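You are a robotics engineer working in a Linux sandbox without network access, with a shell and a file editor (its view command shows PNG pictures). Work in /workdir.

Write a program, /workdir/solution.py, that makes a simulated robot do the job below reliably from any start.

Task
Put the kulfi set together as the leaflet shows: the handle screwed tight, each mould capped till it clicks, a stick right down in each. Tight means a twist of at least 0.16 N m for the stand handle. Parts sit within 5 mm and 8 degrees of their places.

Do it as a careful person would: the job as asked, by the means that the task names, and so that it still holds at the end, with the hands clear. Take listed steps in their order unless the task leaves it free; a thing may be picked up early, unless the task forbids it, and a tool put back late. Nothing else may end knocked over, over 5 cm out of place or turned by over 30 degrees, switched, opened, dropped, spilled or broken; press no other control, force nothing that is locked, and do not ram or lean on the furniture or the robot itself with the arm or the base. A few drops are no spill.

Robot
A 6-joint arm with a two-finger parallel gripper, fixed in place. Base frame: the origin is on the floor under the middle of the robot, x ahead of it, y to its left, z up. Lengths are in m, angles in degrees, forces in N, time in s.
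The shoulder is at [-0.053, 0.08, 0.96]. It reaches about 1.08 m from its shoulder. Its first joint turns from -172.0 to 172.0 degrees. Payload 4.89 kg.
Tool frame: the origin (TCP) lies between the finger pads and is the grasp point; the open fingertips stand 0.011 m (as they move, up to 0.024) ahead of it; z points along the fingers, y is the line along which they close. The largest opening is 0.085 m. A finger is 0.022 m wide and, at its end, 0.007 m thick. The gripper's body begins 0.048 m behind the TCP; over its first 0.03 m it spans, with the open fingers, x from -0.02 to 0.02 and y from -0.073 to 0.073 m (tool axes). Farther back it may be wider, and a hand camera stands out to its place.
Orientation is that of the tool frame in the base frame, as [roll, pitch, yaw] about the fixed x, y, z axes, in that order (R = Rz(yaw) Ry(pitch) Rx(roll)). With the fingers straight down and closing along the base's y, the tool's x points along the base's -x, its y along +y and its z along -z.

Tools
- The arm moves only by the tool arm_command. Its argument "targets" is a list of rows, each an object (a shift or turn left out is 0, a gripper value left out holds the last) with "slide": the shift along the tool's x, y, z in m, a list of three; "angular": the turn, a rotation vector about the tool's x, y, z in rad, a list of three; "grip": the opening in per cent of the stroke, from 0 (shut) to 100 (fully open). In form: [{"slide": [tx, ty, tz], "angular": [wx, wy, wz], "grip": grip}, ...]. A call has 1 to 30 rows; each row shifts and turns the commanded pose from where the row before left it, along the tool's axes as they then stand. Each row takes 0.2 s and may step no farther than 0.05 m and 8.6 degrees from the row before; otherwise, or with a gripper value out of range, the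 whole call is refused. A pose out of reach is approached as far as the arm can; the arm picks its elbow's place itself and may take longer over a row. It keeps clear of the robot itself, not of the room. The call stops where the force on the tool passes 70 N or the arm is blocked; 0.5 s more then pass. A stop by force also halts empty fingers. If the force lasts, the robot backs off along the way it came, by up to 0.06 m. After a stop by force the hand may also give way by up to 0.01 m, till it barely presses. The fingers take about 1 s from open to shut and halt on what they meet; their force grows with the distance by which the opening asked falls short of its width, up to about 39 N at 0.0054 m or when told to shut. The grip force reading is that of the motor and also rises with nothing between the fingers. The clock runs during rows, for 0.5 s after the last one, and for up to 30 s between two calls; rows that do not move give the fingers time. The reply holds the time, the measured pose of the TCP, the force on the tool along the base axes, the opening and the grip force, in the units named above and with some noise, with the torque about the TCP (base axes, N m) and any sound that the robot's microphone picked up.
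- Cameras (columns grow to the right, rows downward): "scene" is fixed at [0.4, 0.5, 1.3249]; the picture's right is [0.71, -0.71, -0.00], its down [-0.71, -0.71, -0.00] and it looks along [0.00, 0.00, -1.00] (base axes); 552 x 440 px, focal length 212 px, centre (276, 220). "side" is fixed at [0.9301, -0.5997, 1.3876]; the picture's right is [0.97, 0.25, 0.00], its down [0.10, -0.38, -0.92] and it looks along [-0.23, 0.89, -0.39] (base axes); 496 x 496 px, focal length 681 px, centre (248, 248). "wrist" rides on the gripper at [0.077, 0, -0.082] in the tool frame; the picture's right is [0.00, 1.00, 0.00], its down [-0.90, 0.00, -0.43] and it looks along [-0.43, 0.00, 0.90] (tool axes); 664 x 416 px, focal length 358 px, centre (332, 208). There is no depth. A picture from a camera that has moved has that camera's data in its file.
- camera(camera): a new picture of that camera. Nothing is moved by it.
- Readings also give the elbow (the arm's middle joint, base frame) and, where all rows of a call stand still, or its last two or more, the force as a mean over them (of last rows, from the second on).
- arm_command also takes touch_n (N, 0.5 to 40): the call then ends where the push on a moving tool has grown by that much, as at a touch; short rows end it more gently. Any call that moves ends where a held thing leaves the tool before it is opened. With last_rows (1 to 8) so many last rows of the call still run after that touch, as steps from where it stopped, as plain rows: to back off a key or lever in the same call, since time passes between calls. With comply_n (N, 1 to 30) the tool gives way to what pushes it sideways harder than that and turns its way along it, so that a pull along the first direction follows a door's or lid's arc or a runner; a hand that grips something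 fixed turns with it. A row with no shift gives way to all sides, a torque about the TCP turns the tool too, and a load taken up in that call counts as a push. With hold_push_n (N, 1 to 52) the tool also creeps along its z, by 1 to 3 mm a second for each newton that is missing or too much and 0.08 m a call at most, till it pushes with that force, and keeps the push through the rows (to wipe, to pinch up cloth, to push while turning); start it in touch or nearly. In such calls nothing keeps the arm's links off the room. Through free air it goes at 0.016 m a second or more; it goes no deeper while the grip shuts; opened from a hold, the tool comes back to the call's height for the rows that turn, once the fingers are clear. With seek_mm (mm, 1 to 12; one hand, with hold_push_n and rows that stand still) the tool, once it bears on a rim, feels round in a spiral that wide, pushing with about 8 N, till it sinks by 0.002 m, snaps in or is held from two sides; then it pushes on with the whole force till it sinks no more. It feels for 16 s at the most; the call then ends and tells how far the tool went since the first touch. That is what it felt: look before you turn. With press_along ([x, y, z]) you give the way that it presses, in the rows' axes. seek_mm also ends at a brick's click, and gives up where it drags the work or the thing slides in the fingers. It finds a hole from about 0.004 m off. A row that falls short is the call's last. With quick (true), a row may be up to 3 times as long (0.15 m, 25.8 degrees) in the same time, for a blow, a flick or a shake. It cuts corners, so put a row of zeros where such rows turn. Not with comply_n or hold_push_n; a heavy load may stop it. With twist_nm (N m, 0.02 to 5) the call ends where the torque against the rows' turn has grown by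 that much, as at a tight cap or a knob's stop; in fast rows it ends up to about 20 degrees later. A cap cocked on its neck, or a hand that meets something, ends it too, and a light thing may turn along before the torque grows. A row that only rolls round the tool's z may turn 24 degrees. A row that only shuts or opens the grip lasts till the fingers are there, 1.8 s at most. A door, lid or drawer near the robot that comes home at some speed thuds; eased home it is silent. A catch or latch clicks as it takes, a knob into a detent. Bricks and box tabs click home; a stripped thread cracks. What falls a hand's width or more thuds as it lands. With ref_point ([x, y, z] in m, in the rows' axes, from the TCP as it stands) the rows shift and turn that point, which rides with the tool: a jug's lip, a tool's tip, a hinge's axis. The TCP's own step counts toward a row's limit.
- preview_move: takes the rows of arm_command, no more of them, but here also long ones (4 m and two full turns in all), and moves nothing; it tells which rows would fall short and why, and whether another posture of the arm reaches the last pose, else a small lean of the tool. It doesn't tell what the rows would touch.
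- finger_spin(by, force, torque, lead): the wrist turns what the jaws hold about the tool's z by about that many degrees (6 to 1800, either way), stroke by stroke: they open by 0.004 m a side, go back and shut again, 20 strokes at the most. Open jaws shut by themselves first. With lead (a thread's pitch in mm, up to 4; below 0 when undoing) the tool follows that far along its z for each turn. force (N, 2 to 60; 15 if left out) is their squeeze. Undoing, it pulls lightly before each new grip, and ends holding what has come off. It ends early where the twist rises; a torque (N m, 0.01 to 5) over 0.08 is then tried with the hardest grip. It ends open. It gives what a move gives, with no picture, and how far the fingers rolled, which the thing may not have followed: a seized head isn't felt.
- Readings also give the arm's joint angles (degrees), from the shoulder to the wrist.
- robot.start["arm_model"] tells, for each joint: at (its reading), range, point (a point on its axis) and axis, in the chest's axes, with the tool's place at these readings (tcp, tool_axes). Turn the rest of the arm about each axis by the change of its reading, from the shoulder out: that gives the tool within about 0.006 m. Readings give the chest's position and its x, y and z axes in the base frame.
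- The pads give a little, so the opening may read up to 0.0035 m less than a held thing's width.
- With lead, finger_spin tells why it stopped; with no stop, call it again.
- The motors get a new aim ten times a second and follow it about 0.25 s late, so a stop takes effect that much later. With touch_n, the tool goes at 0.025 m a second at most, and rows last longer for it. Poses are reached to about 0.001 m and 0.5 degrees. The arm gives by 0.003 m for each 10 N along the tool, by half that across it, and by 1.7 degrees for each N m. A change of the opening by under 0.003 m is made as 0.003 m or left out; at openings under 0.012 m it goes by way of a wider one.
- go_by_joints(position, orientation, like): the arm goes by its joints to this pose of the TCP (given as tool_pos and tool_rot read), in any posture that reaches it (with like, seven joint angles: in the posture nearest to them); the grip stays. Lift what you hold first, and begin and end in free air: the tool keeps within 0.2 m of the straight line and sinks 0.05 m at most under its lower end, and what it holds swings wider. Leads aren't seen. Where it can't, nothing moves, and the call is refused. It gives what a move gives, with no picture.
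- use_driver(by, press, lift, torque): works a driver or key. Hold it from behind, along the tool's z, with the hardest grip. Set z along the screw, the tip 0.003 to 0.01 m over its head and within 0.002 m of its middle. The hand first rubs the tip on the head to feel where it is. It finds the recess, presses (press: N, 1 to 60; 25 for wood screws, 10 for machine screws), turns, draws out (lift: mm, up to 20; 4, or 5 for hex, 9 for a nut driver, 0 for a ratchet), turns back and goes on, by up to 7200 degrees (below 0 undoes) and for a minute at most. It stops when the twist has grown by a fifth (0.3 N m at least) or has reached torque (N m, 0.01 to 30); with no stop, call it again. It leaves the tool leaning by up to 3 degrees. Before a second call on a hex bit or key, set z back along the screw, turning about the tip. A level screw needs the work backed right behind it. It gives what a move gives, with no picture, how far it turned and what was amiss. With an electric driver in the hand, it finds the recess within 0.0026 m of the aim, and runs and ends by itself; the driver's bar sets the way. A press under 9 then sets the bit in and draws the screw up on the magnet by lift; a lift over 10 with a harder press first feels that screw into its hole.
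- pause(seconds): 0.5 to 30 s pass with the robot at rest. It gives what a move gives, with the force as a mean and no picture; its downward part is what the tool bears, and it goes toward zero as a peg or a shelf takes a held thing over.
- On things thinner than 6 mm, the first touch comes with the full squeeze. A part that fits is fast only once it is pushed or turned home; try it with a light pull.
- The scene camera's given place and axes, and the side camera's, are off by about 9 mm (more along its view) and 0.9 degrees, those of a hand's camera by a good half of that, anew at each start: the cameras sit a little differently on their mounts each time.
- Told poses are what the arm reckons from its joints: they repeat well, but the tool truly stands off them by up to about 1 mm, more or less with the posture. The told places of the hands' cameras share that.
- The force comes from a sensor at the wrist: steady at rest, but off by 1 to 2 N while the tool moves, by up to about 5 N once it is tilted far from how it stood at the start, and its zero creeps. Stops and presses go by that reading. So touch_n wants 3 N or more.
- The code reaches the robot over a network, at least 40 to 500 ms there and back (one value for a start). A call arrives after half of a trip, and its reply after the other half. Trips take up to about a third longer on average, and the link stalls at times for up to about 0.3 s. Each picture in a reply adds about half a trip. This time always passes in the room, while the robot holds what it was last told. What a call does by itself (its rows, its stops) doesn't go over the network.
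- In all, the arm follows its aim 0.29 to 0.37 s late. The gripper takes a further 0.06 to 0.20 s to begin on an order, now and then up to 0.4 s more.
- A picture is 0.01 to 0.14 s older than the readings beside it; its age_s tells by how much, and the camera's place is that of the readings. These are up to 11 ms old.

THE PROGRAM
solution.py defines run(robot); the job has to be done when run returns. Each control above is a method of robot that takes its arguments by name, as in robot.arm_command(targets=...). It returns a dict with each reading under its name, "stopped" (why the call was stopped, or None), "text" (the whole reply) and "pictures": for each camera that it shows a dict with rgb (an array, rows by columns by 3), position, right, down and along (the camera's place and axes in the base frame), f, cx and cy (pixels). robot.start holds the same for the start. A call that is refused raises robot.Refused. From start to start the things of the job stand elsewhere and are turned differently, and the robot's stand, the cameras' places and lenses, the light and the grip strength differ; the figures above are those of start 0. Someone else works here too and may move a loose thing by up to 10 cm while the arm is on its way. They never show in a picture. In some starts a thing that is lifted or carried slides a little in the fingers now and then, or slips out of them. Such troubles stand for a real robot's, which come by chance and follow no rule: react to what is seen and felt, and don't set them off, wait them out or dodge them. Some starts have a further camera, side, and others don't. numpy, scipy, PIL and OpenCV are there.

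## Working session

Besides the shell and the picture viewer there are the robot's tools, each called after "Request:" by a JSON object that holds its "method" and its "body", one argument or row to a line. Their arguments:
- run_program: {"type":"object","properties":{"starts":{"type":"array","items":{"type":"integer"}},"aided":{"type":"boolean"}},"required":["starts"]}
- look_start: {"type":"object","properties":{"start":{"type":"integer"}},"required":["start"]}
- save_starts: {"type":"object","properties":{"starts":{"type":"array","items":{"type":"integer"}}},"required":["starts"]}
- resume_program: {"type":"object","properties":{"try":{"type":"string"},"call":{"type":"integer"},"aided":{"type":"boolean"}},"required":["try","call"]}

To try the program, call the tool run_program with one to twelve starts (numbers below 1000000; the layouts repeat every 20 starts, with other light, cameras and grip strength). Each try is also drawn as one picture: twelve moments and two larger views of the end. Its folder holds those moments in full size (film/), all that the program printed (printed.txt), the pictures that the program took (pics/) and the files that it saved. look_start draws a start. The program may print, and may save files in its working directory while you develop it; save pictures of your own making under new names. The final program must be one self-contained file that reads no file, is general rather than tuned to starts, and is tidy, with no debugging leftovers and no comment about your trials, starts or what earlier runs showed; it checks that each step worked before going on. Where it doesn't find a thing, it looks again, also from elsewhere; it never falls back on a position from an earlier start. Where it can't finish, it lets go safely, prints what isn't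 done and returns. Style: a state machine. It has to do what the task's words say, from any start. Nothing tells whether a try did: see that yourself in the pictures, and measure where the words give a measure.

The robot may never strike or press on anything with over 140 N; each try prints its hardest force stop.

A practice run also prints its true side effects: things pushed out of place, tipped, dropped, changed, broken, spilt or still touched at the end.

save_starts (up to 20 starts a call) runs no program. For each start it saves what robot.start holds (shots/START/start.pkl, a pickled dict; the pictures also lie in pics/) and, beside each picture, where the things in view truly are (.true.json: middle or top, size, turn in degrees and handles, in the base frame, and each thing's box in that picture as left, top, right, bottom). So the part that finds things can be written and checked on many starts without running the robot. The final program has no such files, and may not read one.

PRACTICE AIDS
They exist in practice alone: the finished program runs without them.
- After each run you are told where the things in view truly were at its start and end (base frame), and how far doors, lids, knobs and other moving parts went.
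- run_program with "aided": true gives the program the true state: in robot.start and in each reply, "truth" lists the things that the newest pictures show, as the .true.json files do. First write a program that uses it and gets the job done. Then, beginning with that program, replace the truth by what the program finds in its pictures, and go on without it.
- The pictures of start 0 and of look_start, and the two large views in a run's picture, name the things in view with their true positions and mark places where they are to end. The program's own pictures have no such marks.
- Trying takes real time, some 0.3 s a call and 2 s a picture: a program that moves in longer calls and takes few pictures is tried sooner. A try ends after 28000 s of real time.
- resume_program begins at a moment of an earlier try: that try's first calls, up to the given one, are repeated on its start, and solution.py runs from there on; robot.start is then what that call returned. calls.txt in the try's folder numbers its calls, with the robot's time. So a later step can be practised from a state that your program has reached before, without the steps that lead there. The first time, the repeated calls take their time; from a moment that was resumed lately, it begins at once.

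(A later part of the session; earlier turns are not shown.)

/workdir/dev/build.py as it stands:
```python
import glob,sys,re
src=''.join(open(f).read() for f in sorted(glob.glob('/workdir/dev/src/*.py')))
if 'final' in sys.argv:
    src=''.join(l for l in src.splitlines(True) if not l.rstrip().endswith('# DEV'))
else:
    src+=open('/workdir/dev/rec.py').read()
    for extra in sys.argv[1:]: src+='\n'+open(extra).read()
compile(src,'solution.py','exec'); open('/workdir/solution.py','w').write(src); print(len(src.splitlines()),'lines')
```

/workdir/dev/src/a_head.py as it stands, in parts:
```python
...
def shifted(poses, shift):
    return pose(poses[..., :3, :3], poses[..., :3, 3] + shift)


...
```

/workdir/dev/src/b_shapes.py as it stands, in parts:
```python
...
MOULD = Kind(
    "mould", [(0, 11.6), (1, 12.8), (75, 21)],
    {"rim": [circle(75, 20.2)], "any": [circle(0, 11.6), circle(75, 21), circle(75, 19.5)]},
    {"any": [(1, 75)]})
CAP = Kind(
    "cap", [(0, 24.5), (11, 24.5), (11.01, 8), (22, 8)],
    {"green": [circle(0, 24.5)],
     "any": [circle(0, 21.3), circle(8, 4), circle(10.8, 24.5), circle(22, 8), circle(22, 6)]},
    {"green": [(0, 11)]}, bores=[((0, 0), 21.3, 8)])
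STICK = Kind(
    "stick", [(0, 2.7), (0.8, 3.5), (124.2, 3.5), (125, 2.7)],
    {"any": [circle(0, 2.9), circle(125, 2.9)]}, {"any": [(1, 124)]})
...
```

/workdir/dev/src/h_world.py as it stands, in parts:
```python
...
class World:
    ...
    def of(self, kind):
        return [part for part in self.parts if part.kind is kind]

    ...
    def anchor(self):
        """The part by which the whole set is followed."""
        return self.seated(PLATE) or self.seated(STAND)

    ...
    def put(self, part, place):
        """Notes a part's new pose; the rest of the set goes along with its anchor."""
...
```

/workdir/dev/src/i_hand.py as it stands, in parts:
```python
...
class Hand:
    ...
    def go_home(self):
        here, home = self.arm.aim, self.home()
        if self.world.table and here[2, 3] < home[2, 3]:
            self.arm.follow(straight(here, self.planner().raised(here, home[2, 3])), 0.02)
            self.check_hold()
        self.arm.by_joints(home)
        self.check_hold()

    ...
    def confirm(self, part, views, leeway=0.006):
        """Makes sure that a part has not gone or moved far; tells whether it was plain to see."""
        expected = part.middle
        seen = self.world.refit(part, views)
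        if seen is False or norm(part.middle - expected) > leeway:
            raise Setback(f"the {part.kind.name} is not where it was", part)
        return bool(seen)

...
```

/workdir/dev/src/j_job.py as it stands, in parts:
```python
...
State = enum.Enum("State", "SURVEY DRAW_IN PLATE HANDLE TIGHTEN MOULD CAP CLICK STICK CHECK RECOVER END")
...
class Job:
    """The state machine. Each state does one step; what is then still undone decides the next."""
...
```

```bash
cd /workdir/runs; for d in 02[5-9]* 03[0-5]* 04*; do s=$(grep -h "not where" $d/printed.txt | sed 's/ is not where it was//; s/ the / /' | tr '\n' ';'); [ -n "$s" ] && echo "$d $s"; done; cd ../dev; cat > x8.py <<'EOF'
# dev experiment: the belief about the set's place is put wrong, as if it had been moved
_next=Job.next_state; _plan={('MOULD',2):(0.05,-0.06),('CAP',2):(0.28,-0.26),('STICK',3):(-0.06,0.07)}
def next_state(self):
    s=_next(self); W=self.world
    kind={'MOULD':MOULD,'CAP':CAP,'STICK':STICK}.get(s.name)
    key=(s.name,sum(p.slot is not None for p in W.of(kind)))
    if key in _plan:
        d=np.array([*_plan.pop(key),0]); LOG('SHIFT',d)
        self.hand.go_home(); W.put(W.anchor,shifted(W.anchor.pose,d)); self.doubtful=W.anchor
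        return State.RECOVER
    return s
Job.next_state=next_state
EOF
python build.py x8.py
```

```text
025_start311 mould: mould;
026_start330 mould: mould;
026_start334 handle: handle;handle: handle;
027_start401 cap: cap;
027_start403 cap: cap;
027_start414 mould: mould;
028_start411 cap: cap;
028_start416 mould: mould;
029_start405 handle: handle;
029_start406 handle: handle;
030_start413 cap: cap;
030_start417 mould: mould;
030_start418 mould: mould;
031_start418 mould: mould;
032_start436 draw_in: stand;
033_start52341 cap: cap;
033_start52353 mould: mould;cap: cap;
040_start511 survey: stand;
2130 lines
```

Request:
{"method": "run_program", "body": {
  "starts": [544,549]
}}

```text
start 544: the program ran to its end; ended at 933 s after 507 calls; force stops 0; side effects: none; picture: runs/042_start544/film.png
truly, at the start (base frame, m): kulfi stand middle [0.385, 0.591, 0.796], turned 13.0 degrees; mould plate middle [0.167, 0.881, 0.787], turned -80.0 degrees; kulfi mould middle [0.544, 0.287, 0.805], turned -48.0 degrees; bamboo stick middle [0.154, 0.669, 0.83], turned -46.0 degrees; kulfi mould middle [0.598, 0.335, 0.805], turned -48.0 degrees; bamboo stick middle [0.183, 0.696, 0.83], turned -46.0 degrees; kulfi mould middle [0.661, 0.403, 0.805], turned -27.0 degrees; bamboo stick middle [0.212, 0.724, 0.83], turned -46.0 degrees; kulfi mould middle [0.567, 0.225, 0.805], turned -28.0 degrees; bamboo stick middle [0.181, 0.641, 0.83], turned -46.0 degrees; kulfi mould middle [0.741, 0.26, 0.777], turned -122.0 degrees; bamboo stick middle [0.21, 0.669, 0.83], turned -46.0 degrees; kulfi mould middle [0.732, 0.331, 0.805], turned 59.0 degrees; bamboo stick middle [0.239, 0.696, 0.83], turned -46.0 degrees; stand handle middle [0.282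, 0.764, 0.818], turned -46.0 degrees; mould cap middle [0.445, 0.397, 0.779], turned -48.0 degrees
truly, at the end (base frame, m): kulfi stand middle [0.385, 0.591, 0.796], turned 13.0 degrees; mould plate middle [0.385, 0.591, 0.811], turned -107.0 degrees; kulfi mould middle [0.339, 0.64, 0.804], turned -62.0 degrees; bamboo stick middle [0.364, 0.526, 0.833], turned -68.0 degrees; kulfi mould middle [0.404, 0.654, 0.804], turned -34.0 degrees; bamboo stick middle [0.32, 0.575, 0.834], turned -56.0 degrees; kulfi mould middle [0.449, 0.605, 0.804], turned 100.0 degrees; bamboo stick middle [0.43, 0.541, 0.833], turned -27.0 degrees; kulfi mould middle [0.364, 0.527, 0.804], turned -2.0 degrees; bamboo stick middle [0.339, 0.639, 0.833], turned -69.0 degrees; kulfi mould middle [0.32, 0.576, 0.804], turned -36.0 degrees; bamboo stick middle [0.449, 0.604, 0.834], turned -63.0 degrees; kulfi mould middle [0.43, 0.541, 0.804], turned 115.0 degrees; bamboo stick middle [0.404, 0.653, 0.833], turned -63.0 degrees; stand handle middle [0.385, 0.591, 0.87], turned -61.0 degrees; mould cap middle [0.339, 0.64, 0.845], turned 25.0 degrees
mould: the mould is not where it was
The kulfi set is put together.

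start 549: the program ran to its end; ended at 956 s after 518 calls; force stops 0; side effects: none; picture: runs/042_start549/film.png
truly, at the start (base frame, m): kulfi stand middle [0.389, 0.627, 0.796], turned -47.0 degrees; mould plate middle [-0.019, 0.909, 0.781], turned 27.0 degrees; kulfi mould middle [0.558, 0.338, 0.805], turned -36.0 degrees; bamboo stick middle [0.13, 0.731, 0.83], turned -37.0 degrees; kulfi mould middle [0.601, 0.397, 0.805], turned -36.0 degrees; bamboo stick middle [0.153, 0.763, 0.83], turned -37.0 degrees; kulfi mould middle [0.643, 0.455, 0.805], turned -36.0 degrees; bamboo stick middle [0.177, 0.795, 0.83], turned -37.0 degrees; kulfi mould middle [0.602, 0.273, 0.805], turned -45.0 degrees; bamboo stick middle [0.16, 0.709, 0.83], turned -37.0 degrees; kulfi mould middle [0.661, 0.353, 0.805], turned -36.0 degrees; bamboo stick middle [0.184, 0.741, 0.83], turned -37.0 degrees; kulfi mould middle [0.703, 0.411, 0.805], turned -36.0 degrees; bamboo stick middle [0.208, 0.773, 0.83], turned -37.0 degrees; stand handle middle [0.208, 0.876, 0.781], turned -82.0 degrees; mould cap middle [0.439, 0.426, 0.779], turned -36.0 degrees
truly, at the end (base frame, m): kulfi stand middle [0.389, 0.627, 0.796], turned -47.0 degrees; mould plate middle [0.389, 0.627, 0.811], turned -48.0 degrees; kulfi mould middle [0.453, 0.642, 0.804], turned 90.0 degrees; bamboo stick middle [0.368, 0.562, 0.833], turned -60.0 degrees; kulfi mould middle [0.408, 0.689, 0.804], turned -16.0 degrees; bamboo stick middle [0.323, 0.612, 0.834], turned -54.0 degrees; kulfi mould middle [0.323, 0.613, 0.804], turned 85.0 degrees; bamboo stick middle [0.433, 0.579, 0.833], turned -25.0 degrees; kulfi mould middle [0.369, 0.563, 0.804], turned -56.0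 degrees; bamboo stick middle [0.345, 0.675, 0.833], turned -56.0 degrees; kulfi mould middle [0.433, 0.578, 0.804], turned 37.0 degrees; bamboo stick middle [0.453, 0.642, 0.834], turned -61.0 degrees; kulfi mould middle [0.345, 0.675, 0.804], turned -49.0 degrees; bamboo stick middle [0.408, 0.688, 0.833], turned -54.0 degrees; stand handle middle [0.389, 0.627, 0.87], turned -29.0 degrees; mould cap middle [0.345, 0.675, 0.845], turned 28.0 degrees
mould: the mould slipped out of the fingers
The kulfi set is put together.
```

```bash
cd /workdir/dev; python build.py final; cp ../solution.py final_v2.py; md5sum ../solution.py; for r in 544 549; do grep -A40 SHIFT ../runs/042_start$r/log.txt | grep "SHIFT\|refit plate\|STATE\|search" | cut -c1-130; done | head -60; grep -n "LOG\|DEV\|open(\|pickle\|_trouble" ../solution.py; awk 'length>112' ../solution.py | wc -l; diff final_v1.py final_v2.py
```

```text
2054 lines
8d92612aaa8f0905159e4c18a2e2f9b1  ../solution.py
   # SHIFT [ 0.05 -0.06  0.  ]
   # STATE RECOVER
   # refit plate 0 3 0.12385909958428938 [-3.862  3.586 -0.18 ] [-0.018  0.012 -6.99 ]
   # refit plate 0 3 0.6642671239141196 [1.931 6.099 0.155] [-0.132 -0.043 -0.19 ]
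   # refit plate 0 3 0.6798979929655401 [-0.018 -0.03  -0.081] [-0.079 -0.033  0.04 ]
   # STATE MOULD
   # refit plate 0 1 0.6491686751772606 [ 0.166  0.17  -0.213] [0.163 0.008 0.026]
   # SHIFT [ 0.28 -0.26  0.  ]
   # STATE RECOVER
   # refit plate 0 3 0.015816318138198098 [ 0.223 -2.633 -0.244] [ 0.04  -0.071 20.445]
   # search stand 1 []
   # STATE SURVEY
   # SHIFT [-0.06  0.07  0.  ]
   # STATE RECOVER
   # refit plate 0 3 0.05930482975051954 [2.145 0.349 0.185] [ 0.004 -0.011  3.655]
   # refit plate 0 3 0.582039646726309 [ 2.012 -0.347  0.142] [0.006 0.017 0.081]
   # refit plate 0 3 0.5770136036075002 [-0.071  0.035  0.074] [ 0.002  0.005 -0.082]
   # STATE STICK
   # SHIFT [ 0.05 -0.06  0.  ]
   # STATE RECOVER
   # refit plate 0 3 0.12411064692152315 [-4.363  2.799  0.885] [-0.002 -0.042 -7.345]
   # refit plate 0 3 0.7156934109139128 [-2.176  3.977 -0.327] [ 0.015  0.13  -0.059]
   # refit plate 0 3 0.6959898429642032 [ 0.01  -0.003 -0.051] [0.017 0.059 0.006]
   # STATE MOULD
   # refit plate 0 1 0.6452640244340612 [0.519 0.016 0.294] [-0.114 -0.025 -0.128]
   # SHIFT [ 0.28 -0.26  0.  ]
   # STATE RECOVER
   # refit plate 0 3 0.025724877556189962 [2.572 1.037 0.618] [  0.005   0.038 -12.305]
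   # search stand 1 []
   # STATE SURVEY
   # SHIFT [-0.06  0.07  0.  ]
   # STATE RECOVER
   # refit plate 0 3 0.06890541305246684 [ 2.772 -5.747  0.18 ] [  0.009  -0.009 -32.089]
   # refit plate 0 3 0.4909779348681258 [ 3.907 -4.355 -0.278] [ 0.019 -0.053  0.679]
   # refit plate 0 3 0.5851716520381601 [-0.042  0.049 -0.147] [ 0.026 -0.056 -0.388]
   # STATE STICK
0
720c720,721
<     Rest(STICK, 90, (4,), None, "bamboo", (3, 2, 3, 0, 3, 4), 0.4),
---
>     Rest(STICK, 90, (4,), None, "bamboo", (6, 3, 6, 0, 8, 4), 0.42),
>     Rest(STICK, 70, (24,), None, "bamboo", (6, 3, 6, 0, 8, 4), 0.48),
1007a1009,1010
> STAGES = {          # tilts at which a part is set down for a new grip; a leaning cap falls upright
>     PLATE: (0,), HANDLE: (0, 88), MOULD: (0, 84), CAP: (0, 44, 146), STICK: (90,)}
1145,1146c1148,1152
<     def has_room(self, kind, place):
<         """Whether a part at a pose keeps well clear of everything."""
---
>     def stages(self, kind, tilts):
>         """Poses of a part at these tilts on free spots of the table, well clear of everything."""
>         spots = self.terrain.free_spots(lambda at: abs(self.kinematics.radius(at) - 0.71) < 0.14)
>         stages = [resting(kind, tilt, spot, direction) for spot in spots for tilt in tilts
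>                   for direction in range(0, 360, 45 if tilt else 360)]
1148c1154,1155
<         return self.terrain.room(shifted(place, 0.003 * UP)[None], (skin, np.ones(len(skin))))[0] >= 8
---
>         return [stage for stage in stages
>                 if self.terrain.room(shifted(stage, 0.003 * UP)[None], (skin, np.ones(len(skin))))[0] >= 8]
1177,1183c1184,1205
<     def set_down_pose(self, part, goal, width):
<         """The tool's pose that brings a held part to a goal with little turning, or None."""
<         goal = aligned(part.kind, part.pose, goal)
<         near = shifted(goal, 0.003 * UP)        # the last of the way is made by touch
<         costs = self.site_costs(part.kind, near, [Grip(inverse(part.in_hand), width, 0)])[0]
<         costs += np.where(SPIN_ANGLES % (part.kind.period or 1), np.inf, abs(wrap(SPIN_ANGLES)) / 3)
<         return goal @ SPINS[costs.argmin()] @ inverse(part.in_hand) if np.isfinite(costs.min()) else None
---
>     def set_down_pose(self, part, goal, width, drop):
>         """The tool's pose that brings a held part to a goal with little turning, or None.
> 
>         Where the fingers would touch first, the part may end above the goal by as much as the drop.
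>         """
>         grip = Grip(inverse(part.in_hand), width, 0)
>         turning = np.where(SPIN_ANGLES % (part.kind.period or 1), np.inf, abs(wrap(SPIN_ANGLES)) / 3)
>         for rise in np.arange(0, drop + MM, 0.003):
>             end = shifted(aligned(part.kind, part.pose, goal), rise * UP)
>             near = shifted(end, 0.003 * UP)     # the last of the way is made by touch
>             costs = self.site_costs(part.kind, near, [grip])[0] + turning
>             if np.isfinite(costs.min()):
>                 return end @ SPINS[costs.argmin()] @ grip.tool
>         return None
> 
>     def refuges(self, part, width, drop):
>         """Tool poses for leaving a held part on the table: first those at rest and far from the edge."""
>         for tilts in (STAGES[part.kind], (60,), (30,), (0,)):
>             for stage in sorted(self.stages(part.kind, tilts), key=self.terrain.exposure):
>                 tool = self.set_down_pose(part, stage, width, drop)
>                 if tool is not None:
>                     yield tool
1244a1267
>     drop: float = 0.0       # how high over its seat it may be let go, if the fingers touch first
1254,1255c1277,1278
< CLOTH = Seat(0.004, 0.026, 0.006)       # a free spot on the table
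< ORIGIN = Seat(0.035, 0.020, 0.012)      # where a part was taken from, be it a rack or a hole
---
> CLOTH = Seat(0.004, 0.026, 0.006, drop=0.018)       # a free spot on the table
> ORIGIN = Seat(0.035, 0.020, 0.012, drop=0.006)      # where a part was taken from, be it a rack or a hole
1294a1318
>         self.astray = False     # whether the set has been moved and not yet found again
1343a1368,1369
>         if part.kind is STICK:      # so thin a thing must not be taken to lie below the cloth
>             place = shifted(place, max(0, self.height - carry(place, STICK.skin(0.006))[:, 2].min()) * UP)
1420c1446
<         """Finds the set again after it was moved; tells whether it did."""
---
>         """Finds the set again after it was moved, or else the bare stand; tells whether it did."""
1428a1455,1459
>         known, self.parts = self.parts, [part for part in self.parts if part.slot is None]
>         self.search(STAND, views, chart, False)
>         if self.anchor:
>             return True
>         self.parts = known
1433,1434c1464,1469
<         if self.anchor and self.refit(self.anchor, views) is False and not self.follow_set(views, chart):
<             self.parts = [part for part in self.parts if part.slot is None]
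---
>         if self.anchor:
>             seen = self.refit(self.anchor, views)
>             moved = seen is False or (self.astray and not seen)
>             self.astray = moved and not self.follow_set(views, chart)
>         if self.astray:
>             return
1499c1534
<     def route(self, tool, gap):
---
>     def route(self, start, end, gap=None):
1501c1536
<             return [self.kinematics.between(self.arm.aim, tool)]
---
>             return [self.kinematics.between(start, end)]
1503c1538,1543
<         return self.planner().route(self.arm.aim, tool, body, body if gap is None else body_of(gap))
---
>         return self.planner().route(start, end, body, body if gap is None else body_of(gap))
> 
>     def home(self):
>         """A pose high over the table's near side, from which any other can be reached."""
>         place = (self.kinematics.base + 0.55 * self.kinematics.outward(self.arm.aim[:3, 3])) * [1, 1, 0]
>         return self.kinematics.tool_pose(place + (self.world.height + 0.33) * UP, -UP, np.array(0.0))
1506,1509c1546,1548
<         """Rises clear of everything and takes a pose from which any other can be reached."""
<         here, level = self.arm.aim, self.world.height + 0.33
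<         if self.world.table and here[2, 3] < level:
<             self.arm.follow(straight(here, self.planner().raised(here, level)), 0.02)
---
>         here, home = self.arm.aim, self.home()
>         if self.world.table and here[2, 3] < home[2, 3]:
>             self.arm.follow(straight(here, self.planner().raised(here, home[2, 3])), 0.02)
1511,1512c1550
<         place = (self.kinematics.base + 0.55 * self.kinematics.outward(here[:3, 3])) * [1, 1, 0]
<         self.arm.by_joints(self.kinematics.tool_pose(place + level * UP, -UP, np.array(0.0)))
---
>         self.arm.by_joints(home)
1517,1518c1555,1556
<         legs = self.route(tool, gap)
<         if legs is None:
---
>         legs = self.route(self.arm.aim, tool, gap)
>         if legs is None and self.route(self.home(), tool, gap):
1520c1558
<             legs = self.route(tool, gap)
---
>             legs = self.route(self.arm.aim, tool, gap)
1681c1719
<         tool = self.planner().set_down_pose(part, goal, self.arm.gap)
---
>         tool = self.planner().set_down_pose(part, goal, self.arm.gap, seat.drop)
1706c1744
<         """Returns the held part to where it was taken from, or sets it down as near as can be."""
---
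>         """Returns the held part to where it was taken from, or else sets it aside."""
1709a1748
>             self.let_go()
1712,1714c1751,1765
<                 self.arm.move(shifted(self.arm.aim, -0.3 * UP), 0.005, touch_n=TOUCH)
<         if self.held:
<             self.let_go()
---
>                 self.set_aside()
> 
>     def set_aside(self):
>         """Leaves the held part on a free spot if it can; it is only let go over the table, in touch."""
>         part, planner = self.held, self.planner()
>         for tool in planner.refuges(part, self.arm.gap, CLOTH.drop):
>             above = planner.raised(tool, tool[2, 3] + 0.04)
>             if self.route(self.arm.aim, above):
>                 self.go(above)
>                 break
>         if not (planner.terrain.bears(self.arm.aim[None, :3, 3])
>                 and self.feel([shifted(self.arm.aim, -0.3 * UP)])):
>             raise Setback(f"no place to leave the {part.kind.name} was found")
>         self.let_go()
>         self.seek_anew(part)
1741,1742d1791
< STAGES = {              # tilts at which a part is set down for a new grip; a leaning cap falls upright
<     PLATE: (0,), HANDLE: (0, 88), MOULD: (0, 84), CAP: (0, 44, 146), STICK: (90,)}
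1795c1844
<         if not self.world.anchor:
---
>         if not self.world.anchor or self.world.astray:
1814c1863
<         if stand and stand.kind is STAND:
---
>         if stand and stand.kind is STAND and not self.world.astray:
1857a1907,1909
>     def least_doubt(self, ways):
>         return min(map(self.doubt, ways), default=np.inf)
> 
1861,1864c1913
<         spots = planner.terrain.free_spots(lambda at: abs(self.kinematics.radius(at) - 0.71) < 0.14)
<         stages = [resting(kind, tilt, spot, direction) for spot in spots for tilt in STAGES[kind]
<                   for direction in range(0, 360, 45 if tilt else 360)]
<         stages = [stage for stage in stages if planner.has_room(kind, stage)]
---
>         stages = planner.stages(kind, STAGES[kind])
1885,1886c1934,1939
<         ways = list(planner.transfers(kind, part.pose, ends))
<         if min(map(self.doubt, ways), default=np.inf) > 7:
---
>         starts = [part.pose]
>         if kind is STICK and rest_of(kind, part.pose).lying:        # either end may be its top
>             starts.append(part.pose @ pose(turn([0, 1, 0], np.array(180.0)), kind.length * UP))
>         part.pose, ways = min(((start, list(planner.transfers(kind, start, ends))) for start in starts),
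>                               key=lambda option: self.least_doubt(option[1]))
>         if self.least_doubt(ways) > 7:
```

```bash
cd /workdir; md5sum solution.py dev/final_v2.py; wc -l solution.py; ls; grep -n "open(\|LOG\|DEV\|imwrite\|pickle" solution.py | head
```

```text
8d92612aaa8f0905159e4c18a2e2f9b1  solution.py
8d92612aaa8f0905159e4c18a2e2f9b1  dev/final_v2.py
2054 solution.py
dev
pics
runs
shots
solution.py
start0
v
```

Request:
{"method": "run_program", "body": {
  "starts": [61000,61001,61002,61003,61004]
}}

```text
start 61000: the program ran to its end; ended at 890 s after 456 calls; force stops 0; side effects: none; picture: runs/043_start61000/film.png
truly, at the start (base frame, m): kulfi stand middle [0.582, 0.657, 0.796], turned 31.0 degrees; mould plate middle [0.22, 0.87, 0.784], turned 56.0 degrees; kulfi mould middle [0.706, 0.271, 0.805], turned -44.0 degrees; bamboo stick middle [0.305, 0.684, 0.83], turned -46.0 degrees; kulfi mould middle [0.756, 0.323, 0.805], turned -44.0 degrees; bamboo stick middle [0.334, 0.712, 0.83], turned -46.0 degrees; kulfi mould middle [0.824, 0.371, 0.805], turned -160.0 degrees; bamboo stick middle [0.363, 0.74, 0.83], turned -46.0 degrees; kulfi mould middle [0.759, 0.22, 0.805], turned -44.0 degrees; bamboo stick middle [0.332, 0.657, 0.83], turned -46.0 degrees; kulfi mould middle [0.816, 0.249, 0.805], turned 42.0 degrees; bamboo stick middle [0.361, 0.685, 0.83], turned -46.0 degrees; kulfi mould middle [0.935, 0.358, 0.776], turned 139.0 degrees; bamboo stick middle [0.389, 0.712, 0.83], turned -46.0 degrees; stand handle middle [0.403, 0.8, 0.781], turned 5.0 degrees; mould cap middle [0.599, 0.374, 0.779], turned -44.0 degrees
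truly, at the end (base frame, m): kulfi stand middle [0.582, 0.657, 0.796], turned 31.0 degrees; mould plate middle [0.582, 0.656, 0.811], turned -29.0 degrees; kulfi mould middle [0.523, 0.688, 0.804], turned -30.0 degrees; bamboo stick middle [0.525, 0.62, 0.833], turned -63.0 degrees; kulfi mould middle [0.637, 0.689, 0.804], turned -54.0 degrees; bamboo stick middle [0.582, 0.589, 0.833], turned -63.0 degrees; kulfi mould middle [0.58, 0.721, 0.804], turned -124.0 degrees; bamboo stick middle [0.639, 0.623, 0.833], turned -91.0 degrees; kulfi mould middle [0.526, 0.621, 0.804], turned -14.0 degrees; bamboo stick middle [0.522, 0.688, 0.833], turned -128.0 degrees; kulfi mould middle [0.64, 0.624, 0.804], turned 67.0 degrees; bamboo stick middle [0.58, 0.721, 0.833], turned -31.0 degrees; kulfi mould middle [0.583, 0.59, 0.804], turned -82.0 degrees; bamboo stick middle [0.637, 0.689, 0.833], turned -61.0 degrees; stand handle middle [0.582, 0.657, 0.87], turned -157.0 degrees; mould cap middle [0.64, 0.624, 0.845], turned -61.0 degrees
The kulfi set is put together.

start 61001: the program ran to its end; ended at 932 s after 463 calls; force stops 0; side effects: none; picture: runs/043_start61001/film.png
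truly, at the start (base frame, m): kulfi stand middle [0.511, 0.68, 0.796], turned -40.0 degrees; mould plate middle [0.164, 0.961, 0.783], turned -34.0 degrees; kulfi mould middle [0.626, 0.346, 0.805], turned -50.0 degrees; bamboo stick middle [0.23, 0.75, 0.83], turned -51.0 degrees; kulfi mould middle [0.681, 0.393, 0.805], turned -50.0 degrees; bamboo stick middle [0.261, 0.775, 0.83], turned -51.0 degrees; kulfi mould middle [0.736, 0.439, 0.805], turned -50.0 degrees; bamboo stick middle [0.293, 0.8, 0.83], turned -51.0 degrees; kulfi mould middle [0.656, 0.264, 0.805], turned -53.0 degrees; bamboo stick middle [0.254, 0.72, 0.83], turned -51.0 degrees; kulfi mould middle [0.73, 0.31, 0.805], turned 74.0 degrees; bamboo stick middle [0.285, 0.745, 0.83], turned -51.0 degrees; kulfi mould middle [0.85, 0.338, 0.776], turned -132.0 degrees; bamboo stick middle [0.316, 0.77, 0.83], turned -51.0 degrees; stand handle middle [0.359, 0.865, 0.777], turned 57.0 degrees; mould cap middle [0.53, 0.459, 0.779], turned -50.0 degrees
truly, at the end (base frame, m): kulfi stand middle [0.512, 0.68, 0.796], turned -40.0 degrees; mould plate middle [0.512, 0.68, 0.811], turned -99.0 degrees; kulfi mould middle [0.461, 0.72, 0.804], turned -58.0 degrees; bamboo stick middle [0.501, 0.614, 0.833], turned -70.0 degrees; kulfi mould middle [0.574, 0.702, 0.804], turned -89.0 degrees; bamboo stick middle [0.45, 0.655, 0.833], turned -65.0 degrees; kulfi mould middle [0.523, 0.744, 0.804], turned -29.0 degrees; bamboo stick middle [0.461, 0.719, 0.833], turned -101.0 degrees; kulfi mould middle [0.45, 0.656, 0.804], turned -10.0 degrees; bamboo stick middle [0.562, 0.637, 0.833], turned -144.0 degrees; kulfi mould middle [0.563, 0.637, 0.804], turned 84.0 degrees; bamboo stick middle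 [0.573, 0.702, 0.833], turned -66.0 degrees; kulfi mould middle [0.5, 0.615, 0.804], turned -34.0 degrees; bamboo stick middle [0.522, 0.743, 0.833], turned -61.0 degrees; stand handle middle [0.512, 0.68, 0.87], turned -144.0 degrees; mould cap middle [0.461, 0.72, 0.845], turned 21.0 degrees
The kulfi set is put together.

start 61002: the program ran to its end; ended at 892 s after 450 calls; force stops 0; side effects: none; picture: runs/043_start61002/film.png
truly, at the start (base frame, m): kulfi stand middle [0.493, 0.773, 0.796], turned -140.0 degrees; mould plate middle [0.117, 0.976, 0.784], turned -178.0 degrees; kulfi mould middle [0.614, 0.416, 0.805], turned -115.0 degrees; bamboo stick middle [0.221, 0.808, 0.83], turned -47.0 degrees; kulfi mould middle [0.689, 0.49, 0.805], turned -46.0 degrees; bamboo stick middle [0.25, 0.835, 0.83], turned -47.0 degrees; kulfi mould middle [0.74, 0.54, 0.805], turned -46.0 degrees; bamboo stick middle [0.279, 0.862, 0.83], turned -47.0 degrees; kulfi mould middle [0.689, 0.386, 0.805], turned -46.0 degrees; bamboo stick middle [0.246, 0.78, 0.83], turned -47.0 degrees; kulfi mould middle [0.74, 0.437, 0.805], turned -46.0 degrees; bamboo stick middle [0.276, 0.807, 0.83], turned -47.0 degrees; kulfi mould middle [0.832, 0.49, 0.805], turned -130.0 degrees; bamboo stick middle [0.305, 0.835, 0.83], turned -47.0 degrees; stand handle middle [0.374, 0.921, 0.778], turned 108.0 degrees; mould cap middle [0.499, 0.519, 0.778], turned 28.0 degrees
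truly, at the end (base frame, m): kulfi stand middle [0.484, 0.752, 0.796], turned -139.0 degrees; mould plate middle [0.484, 0.753, 0.811], turned 102.0 degrees; kulfi mould middle [0.421, 0.773, 0.804], turned -112.0 degrees; bamboo stick middle [0.433, 0.707, 0.833], turned -65.0 degrees; kulfi mould middle [0.497, 0.687, 0.804], turned 8.0 degrees; bamboo stick middle [0.497, 0.687, 0.833], turned -63.0 degrees; kulfi mould middle [0.469, 0.817, 0.804], turned -88.0 degrees; bamboo stick middle [0.545, 0.731, 0.833], turned -10.0 degrees; kulfi mould middle [0.532, 0.796, 0.804], turned -7.0 degrees; bamboo stick middle [0.42, 0.772, 0.834], turned -112.0 degrees; kulfi mould middle [0.545, 0.731, 0.804], turned -57.0 degrees; bamboo stick middle [0.469, 0.817, 0.833], turned -7.0 degrees; kulfi mould middle [0.434, 0.708, 0.804], turned -53.0 degrees; bamboo stick middle [0.531, 0.796, 0.834], turned -52.0 degrees; stand handle middle [0.484, 0.752, 0.87], turned -120.0 degrees; mould cap middle [0.545, 0.731, 0.845], turned -78.0 degrees
The kulfi set is put together.

start 61003: the program ran to its end; ended at 799 s after 430 calls; force stops 0; side effects: none; picture: runs/043_start61003/film.png
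truly, at the start (base frame, m): kulfi stand middle [0.416, 0.702, 0.796], turned -163.0 degrees; mould plate middle [0.049, 0.947, 0.783], turned 25.0 degrees; kulfi mould middle [0.644, 0.408, 0.805], turned -102.0 degrees; bamboo stick middle [0.17, 0.781, 0.83], turned -48.0 degrees; kulfi mould middle [0.666, 0.472, 0.805], turned -41.0 degrees; bamboo stick middle [0.199, 0.808, 0.83], turned -48.0 degrees; kulfi mould middle [0.715, 0.54, 0.805], turned 2.0 degrees; bamboo stick middle [0.229, 0.834, 0.83], turned -48.0 degrees; kulfi mould middle [0.676, 0.326, 0.805], turned 9.0 degrees; bamboo stick middle [0.195, 0.753, 0.83], turned -48.0 degrees; kulfi mould middle [0.776, 0.363, 0.776], turned 57.0 degrees; bamboo stick middle [0.225, 0.779, 0.83], turned -48.0 degrees; kulfi mould middle [0.769, 0.478, 0.805], turned -41.0 degrees; bamboo stick middle [0.254, 0.806, 0.83], turned -48.0 degrees; stand handle middle [0.315, 0.904, 0.778], turned -49.0 degrees; mould cap middle [0.507, 0.515, 0.779], turned -41.0 degrees
truly, at the end (base frame, m): kulfi stand middle [0.416, 0.702, 0.796], turned -163.0 degrees; mould plate middle [0.416, 0.702, 0.811], turned -43.0 degrees; kulfi mould middle [0.369, 0.745, 0.804], turned -124.0 degrees; bamboo stick middle [0.4, 0.637, 0.833], turned -65.0 degrees; kulfi mould middle [0.43, 0.765, 0.804], turned -33.0 degrees; bamboo stick middle [0.353, 0.683, 0.833], turned -61.0 degrees; kulfi mould middle [0.479, 0.72, 0.804], turned 130.0 degrees; bamboo stick middle [0.465, 0.655, 0.833], turned -14.0 degrees; kulfi mould middle [0.353, 0.683, 0.804], turned 72.0 degrees; bamboo stick middle [0.369, 0.744, 0.833], turned -60.0 degrees; kulfi mould middle [0.401, 0.637, 0.804], turned -172.0 degrees; bamboo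 stick middle [0.478, 0.72, 0.834], turned -59.0 degrees; kulfi mould middle [0.465, 0.656, 0.804], turned 15.0 degrees; bamboo stick middle [0.43, 0.764, 0.834], turned -59.0 degrees; stand handle middle [0.416, 0.702, 0.87], turned -39.0 degrees; mould cap middle [0.369, 0.745, 0.845], turned 33.0 degrees
The kulfi set is put together.

start 61004: the program ran to its end; ended at 772 s after 419 calls; force stops 0; side effects: none; picture: runs/043_start61004/film.png
truly, at the start (base frame, m): kulfi stand middle [0.385, 0.591, 0.796], turned 13.0 degrees; mould plate middle [0.167, 0.881, 0.787], turned -80.0 degrees; kulfi mould middle [0.544, 0.287, 0.805], turned -48.0 degrees; bamboo stick middle [0.154, 0.669, 0.83], turned -46.0 degrees; kulfi mould middle [0.598, 0.335, 0.805], turned -48.0 degrees; bamboo stick middle [0.183, 0.696, 0.83], turned -46.0 degrees; kulfi mould middle [0.661, 0.404, 0.805], turned -27.0 degrees; bamboo stick middle [0.212, 0.724, 0.83], turned -46.0 degrees; kulfi mould middle [0.567, 0.225, 0.805], turned -28.0 degrees; bamboo stick middle [0.18, 0.641, 0.83], turned -46.0 degrees; kulfi mould middle [0.741, 0.26, 0.777], turned -122.0 degrees; bamboo stick middle [0.209, 0.669, 0.83], turned -46.0 degrees; kulfi mould middle [0.732, 0.332, 0.805], turned 59.0 degrees; bamboo stick middle [0.238, 0.696, 0.83], turned -46.0 degrees; stand handle middle [0.282, 0.764, 0.818], turned -46.0 degrees; mould cap middle [0.445, 0.397, 0.779], turned -48.0 degrees
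truly, at the end (base frame, m): kulfi stand middle [0.446, 0.65, 0.796], turned 20.0 degrees; mould plate middle [0.447, 0.65, 0.811], turned -98.0 degrees; kulfi mould middle [0.498, 0.609, 0.804], turned 82.0 degrees; bamboo stick middle [0.437, 0.584, 0.833], turned -72.0 degrees; kulfi mould middle [0.508, 0.674, 0.804], turned -93.0 degrees; bamboo stick middle [0.385, 0.625, 0.833], turned -65.0 degrees; kulfi mould middle [0.457, 0.714, 0.804], turned 65.0 degrees; bamboo stick middle [0.395, 0.691, 0.833], turned -19.0 degrees; kulfi mould middle [0.438, 0.584, 0.804], turned 5.0 degrees; bamboo stick middle [0.498, 0.609, 0.833], turned -144.0 degrees; kulfi mould middle [0.386, 0.626, 0.804], turned -38.0 degrees; bamboo stick middle [0.508, 0.673, 0.833], turned -67.0 degrees; kulfi mould middle [0.395, 0.691, 0.804], turned 124.0 degrees; bamboo stick middle [0.456, 0.713, 0.833], turned -60.0 degrees; stand handle middle [0.446, 0.65, 0.87], turned -57.0 degrees; mould cap middle [0.395, 0.691, 0.845], turned 24.0 degrees
survey: the stand is not where it was
The kulfi set is put together.
```

```bash
cd /workdir; md5sum solution.py; ls runs | tail -8; python dev/endv.py 043; cat dev/endv.py
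```

```text
8d92612aaa8f0905159e4c18a2e2f9b1  solution.py
041_start537
042_start544
042_start549
043_start61000
043_start61001
043_start61002
043_start61003
043_start61004
"montage of each try's last wrist picture: endv.py NNN [NNN..]"
import sys,glob,cv2,numpy as np
ims=[]
for r in sys.argv[1:]:
    for d in sorted(glob.glob(f'/workdir/runs/{r}_*')):
        f=sorted(glob.glob(d+'/pics/*wrist*.png')+glob.glob(d+'/pics/*wrist*.jpg'))
        im=cv2.imread(f[-2])[:330,150:514].copy(); cv2.putText(im,d.split('start')[1],(4,20),0,0.7,(0,255,255),2); ims.append(im)
while len(ims)%5: ims.append(ims[0]*0)
cv2.imwrite('/workdir/v/end.png',np.vstack([np.hstack(ims[i:i+5]) for i in range(0,len(ims),5)]))
```

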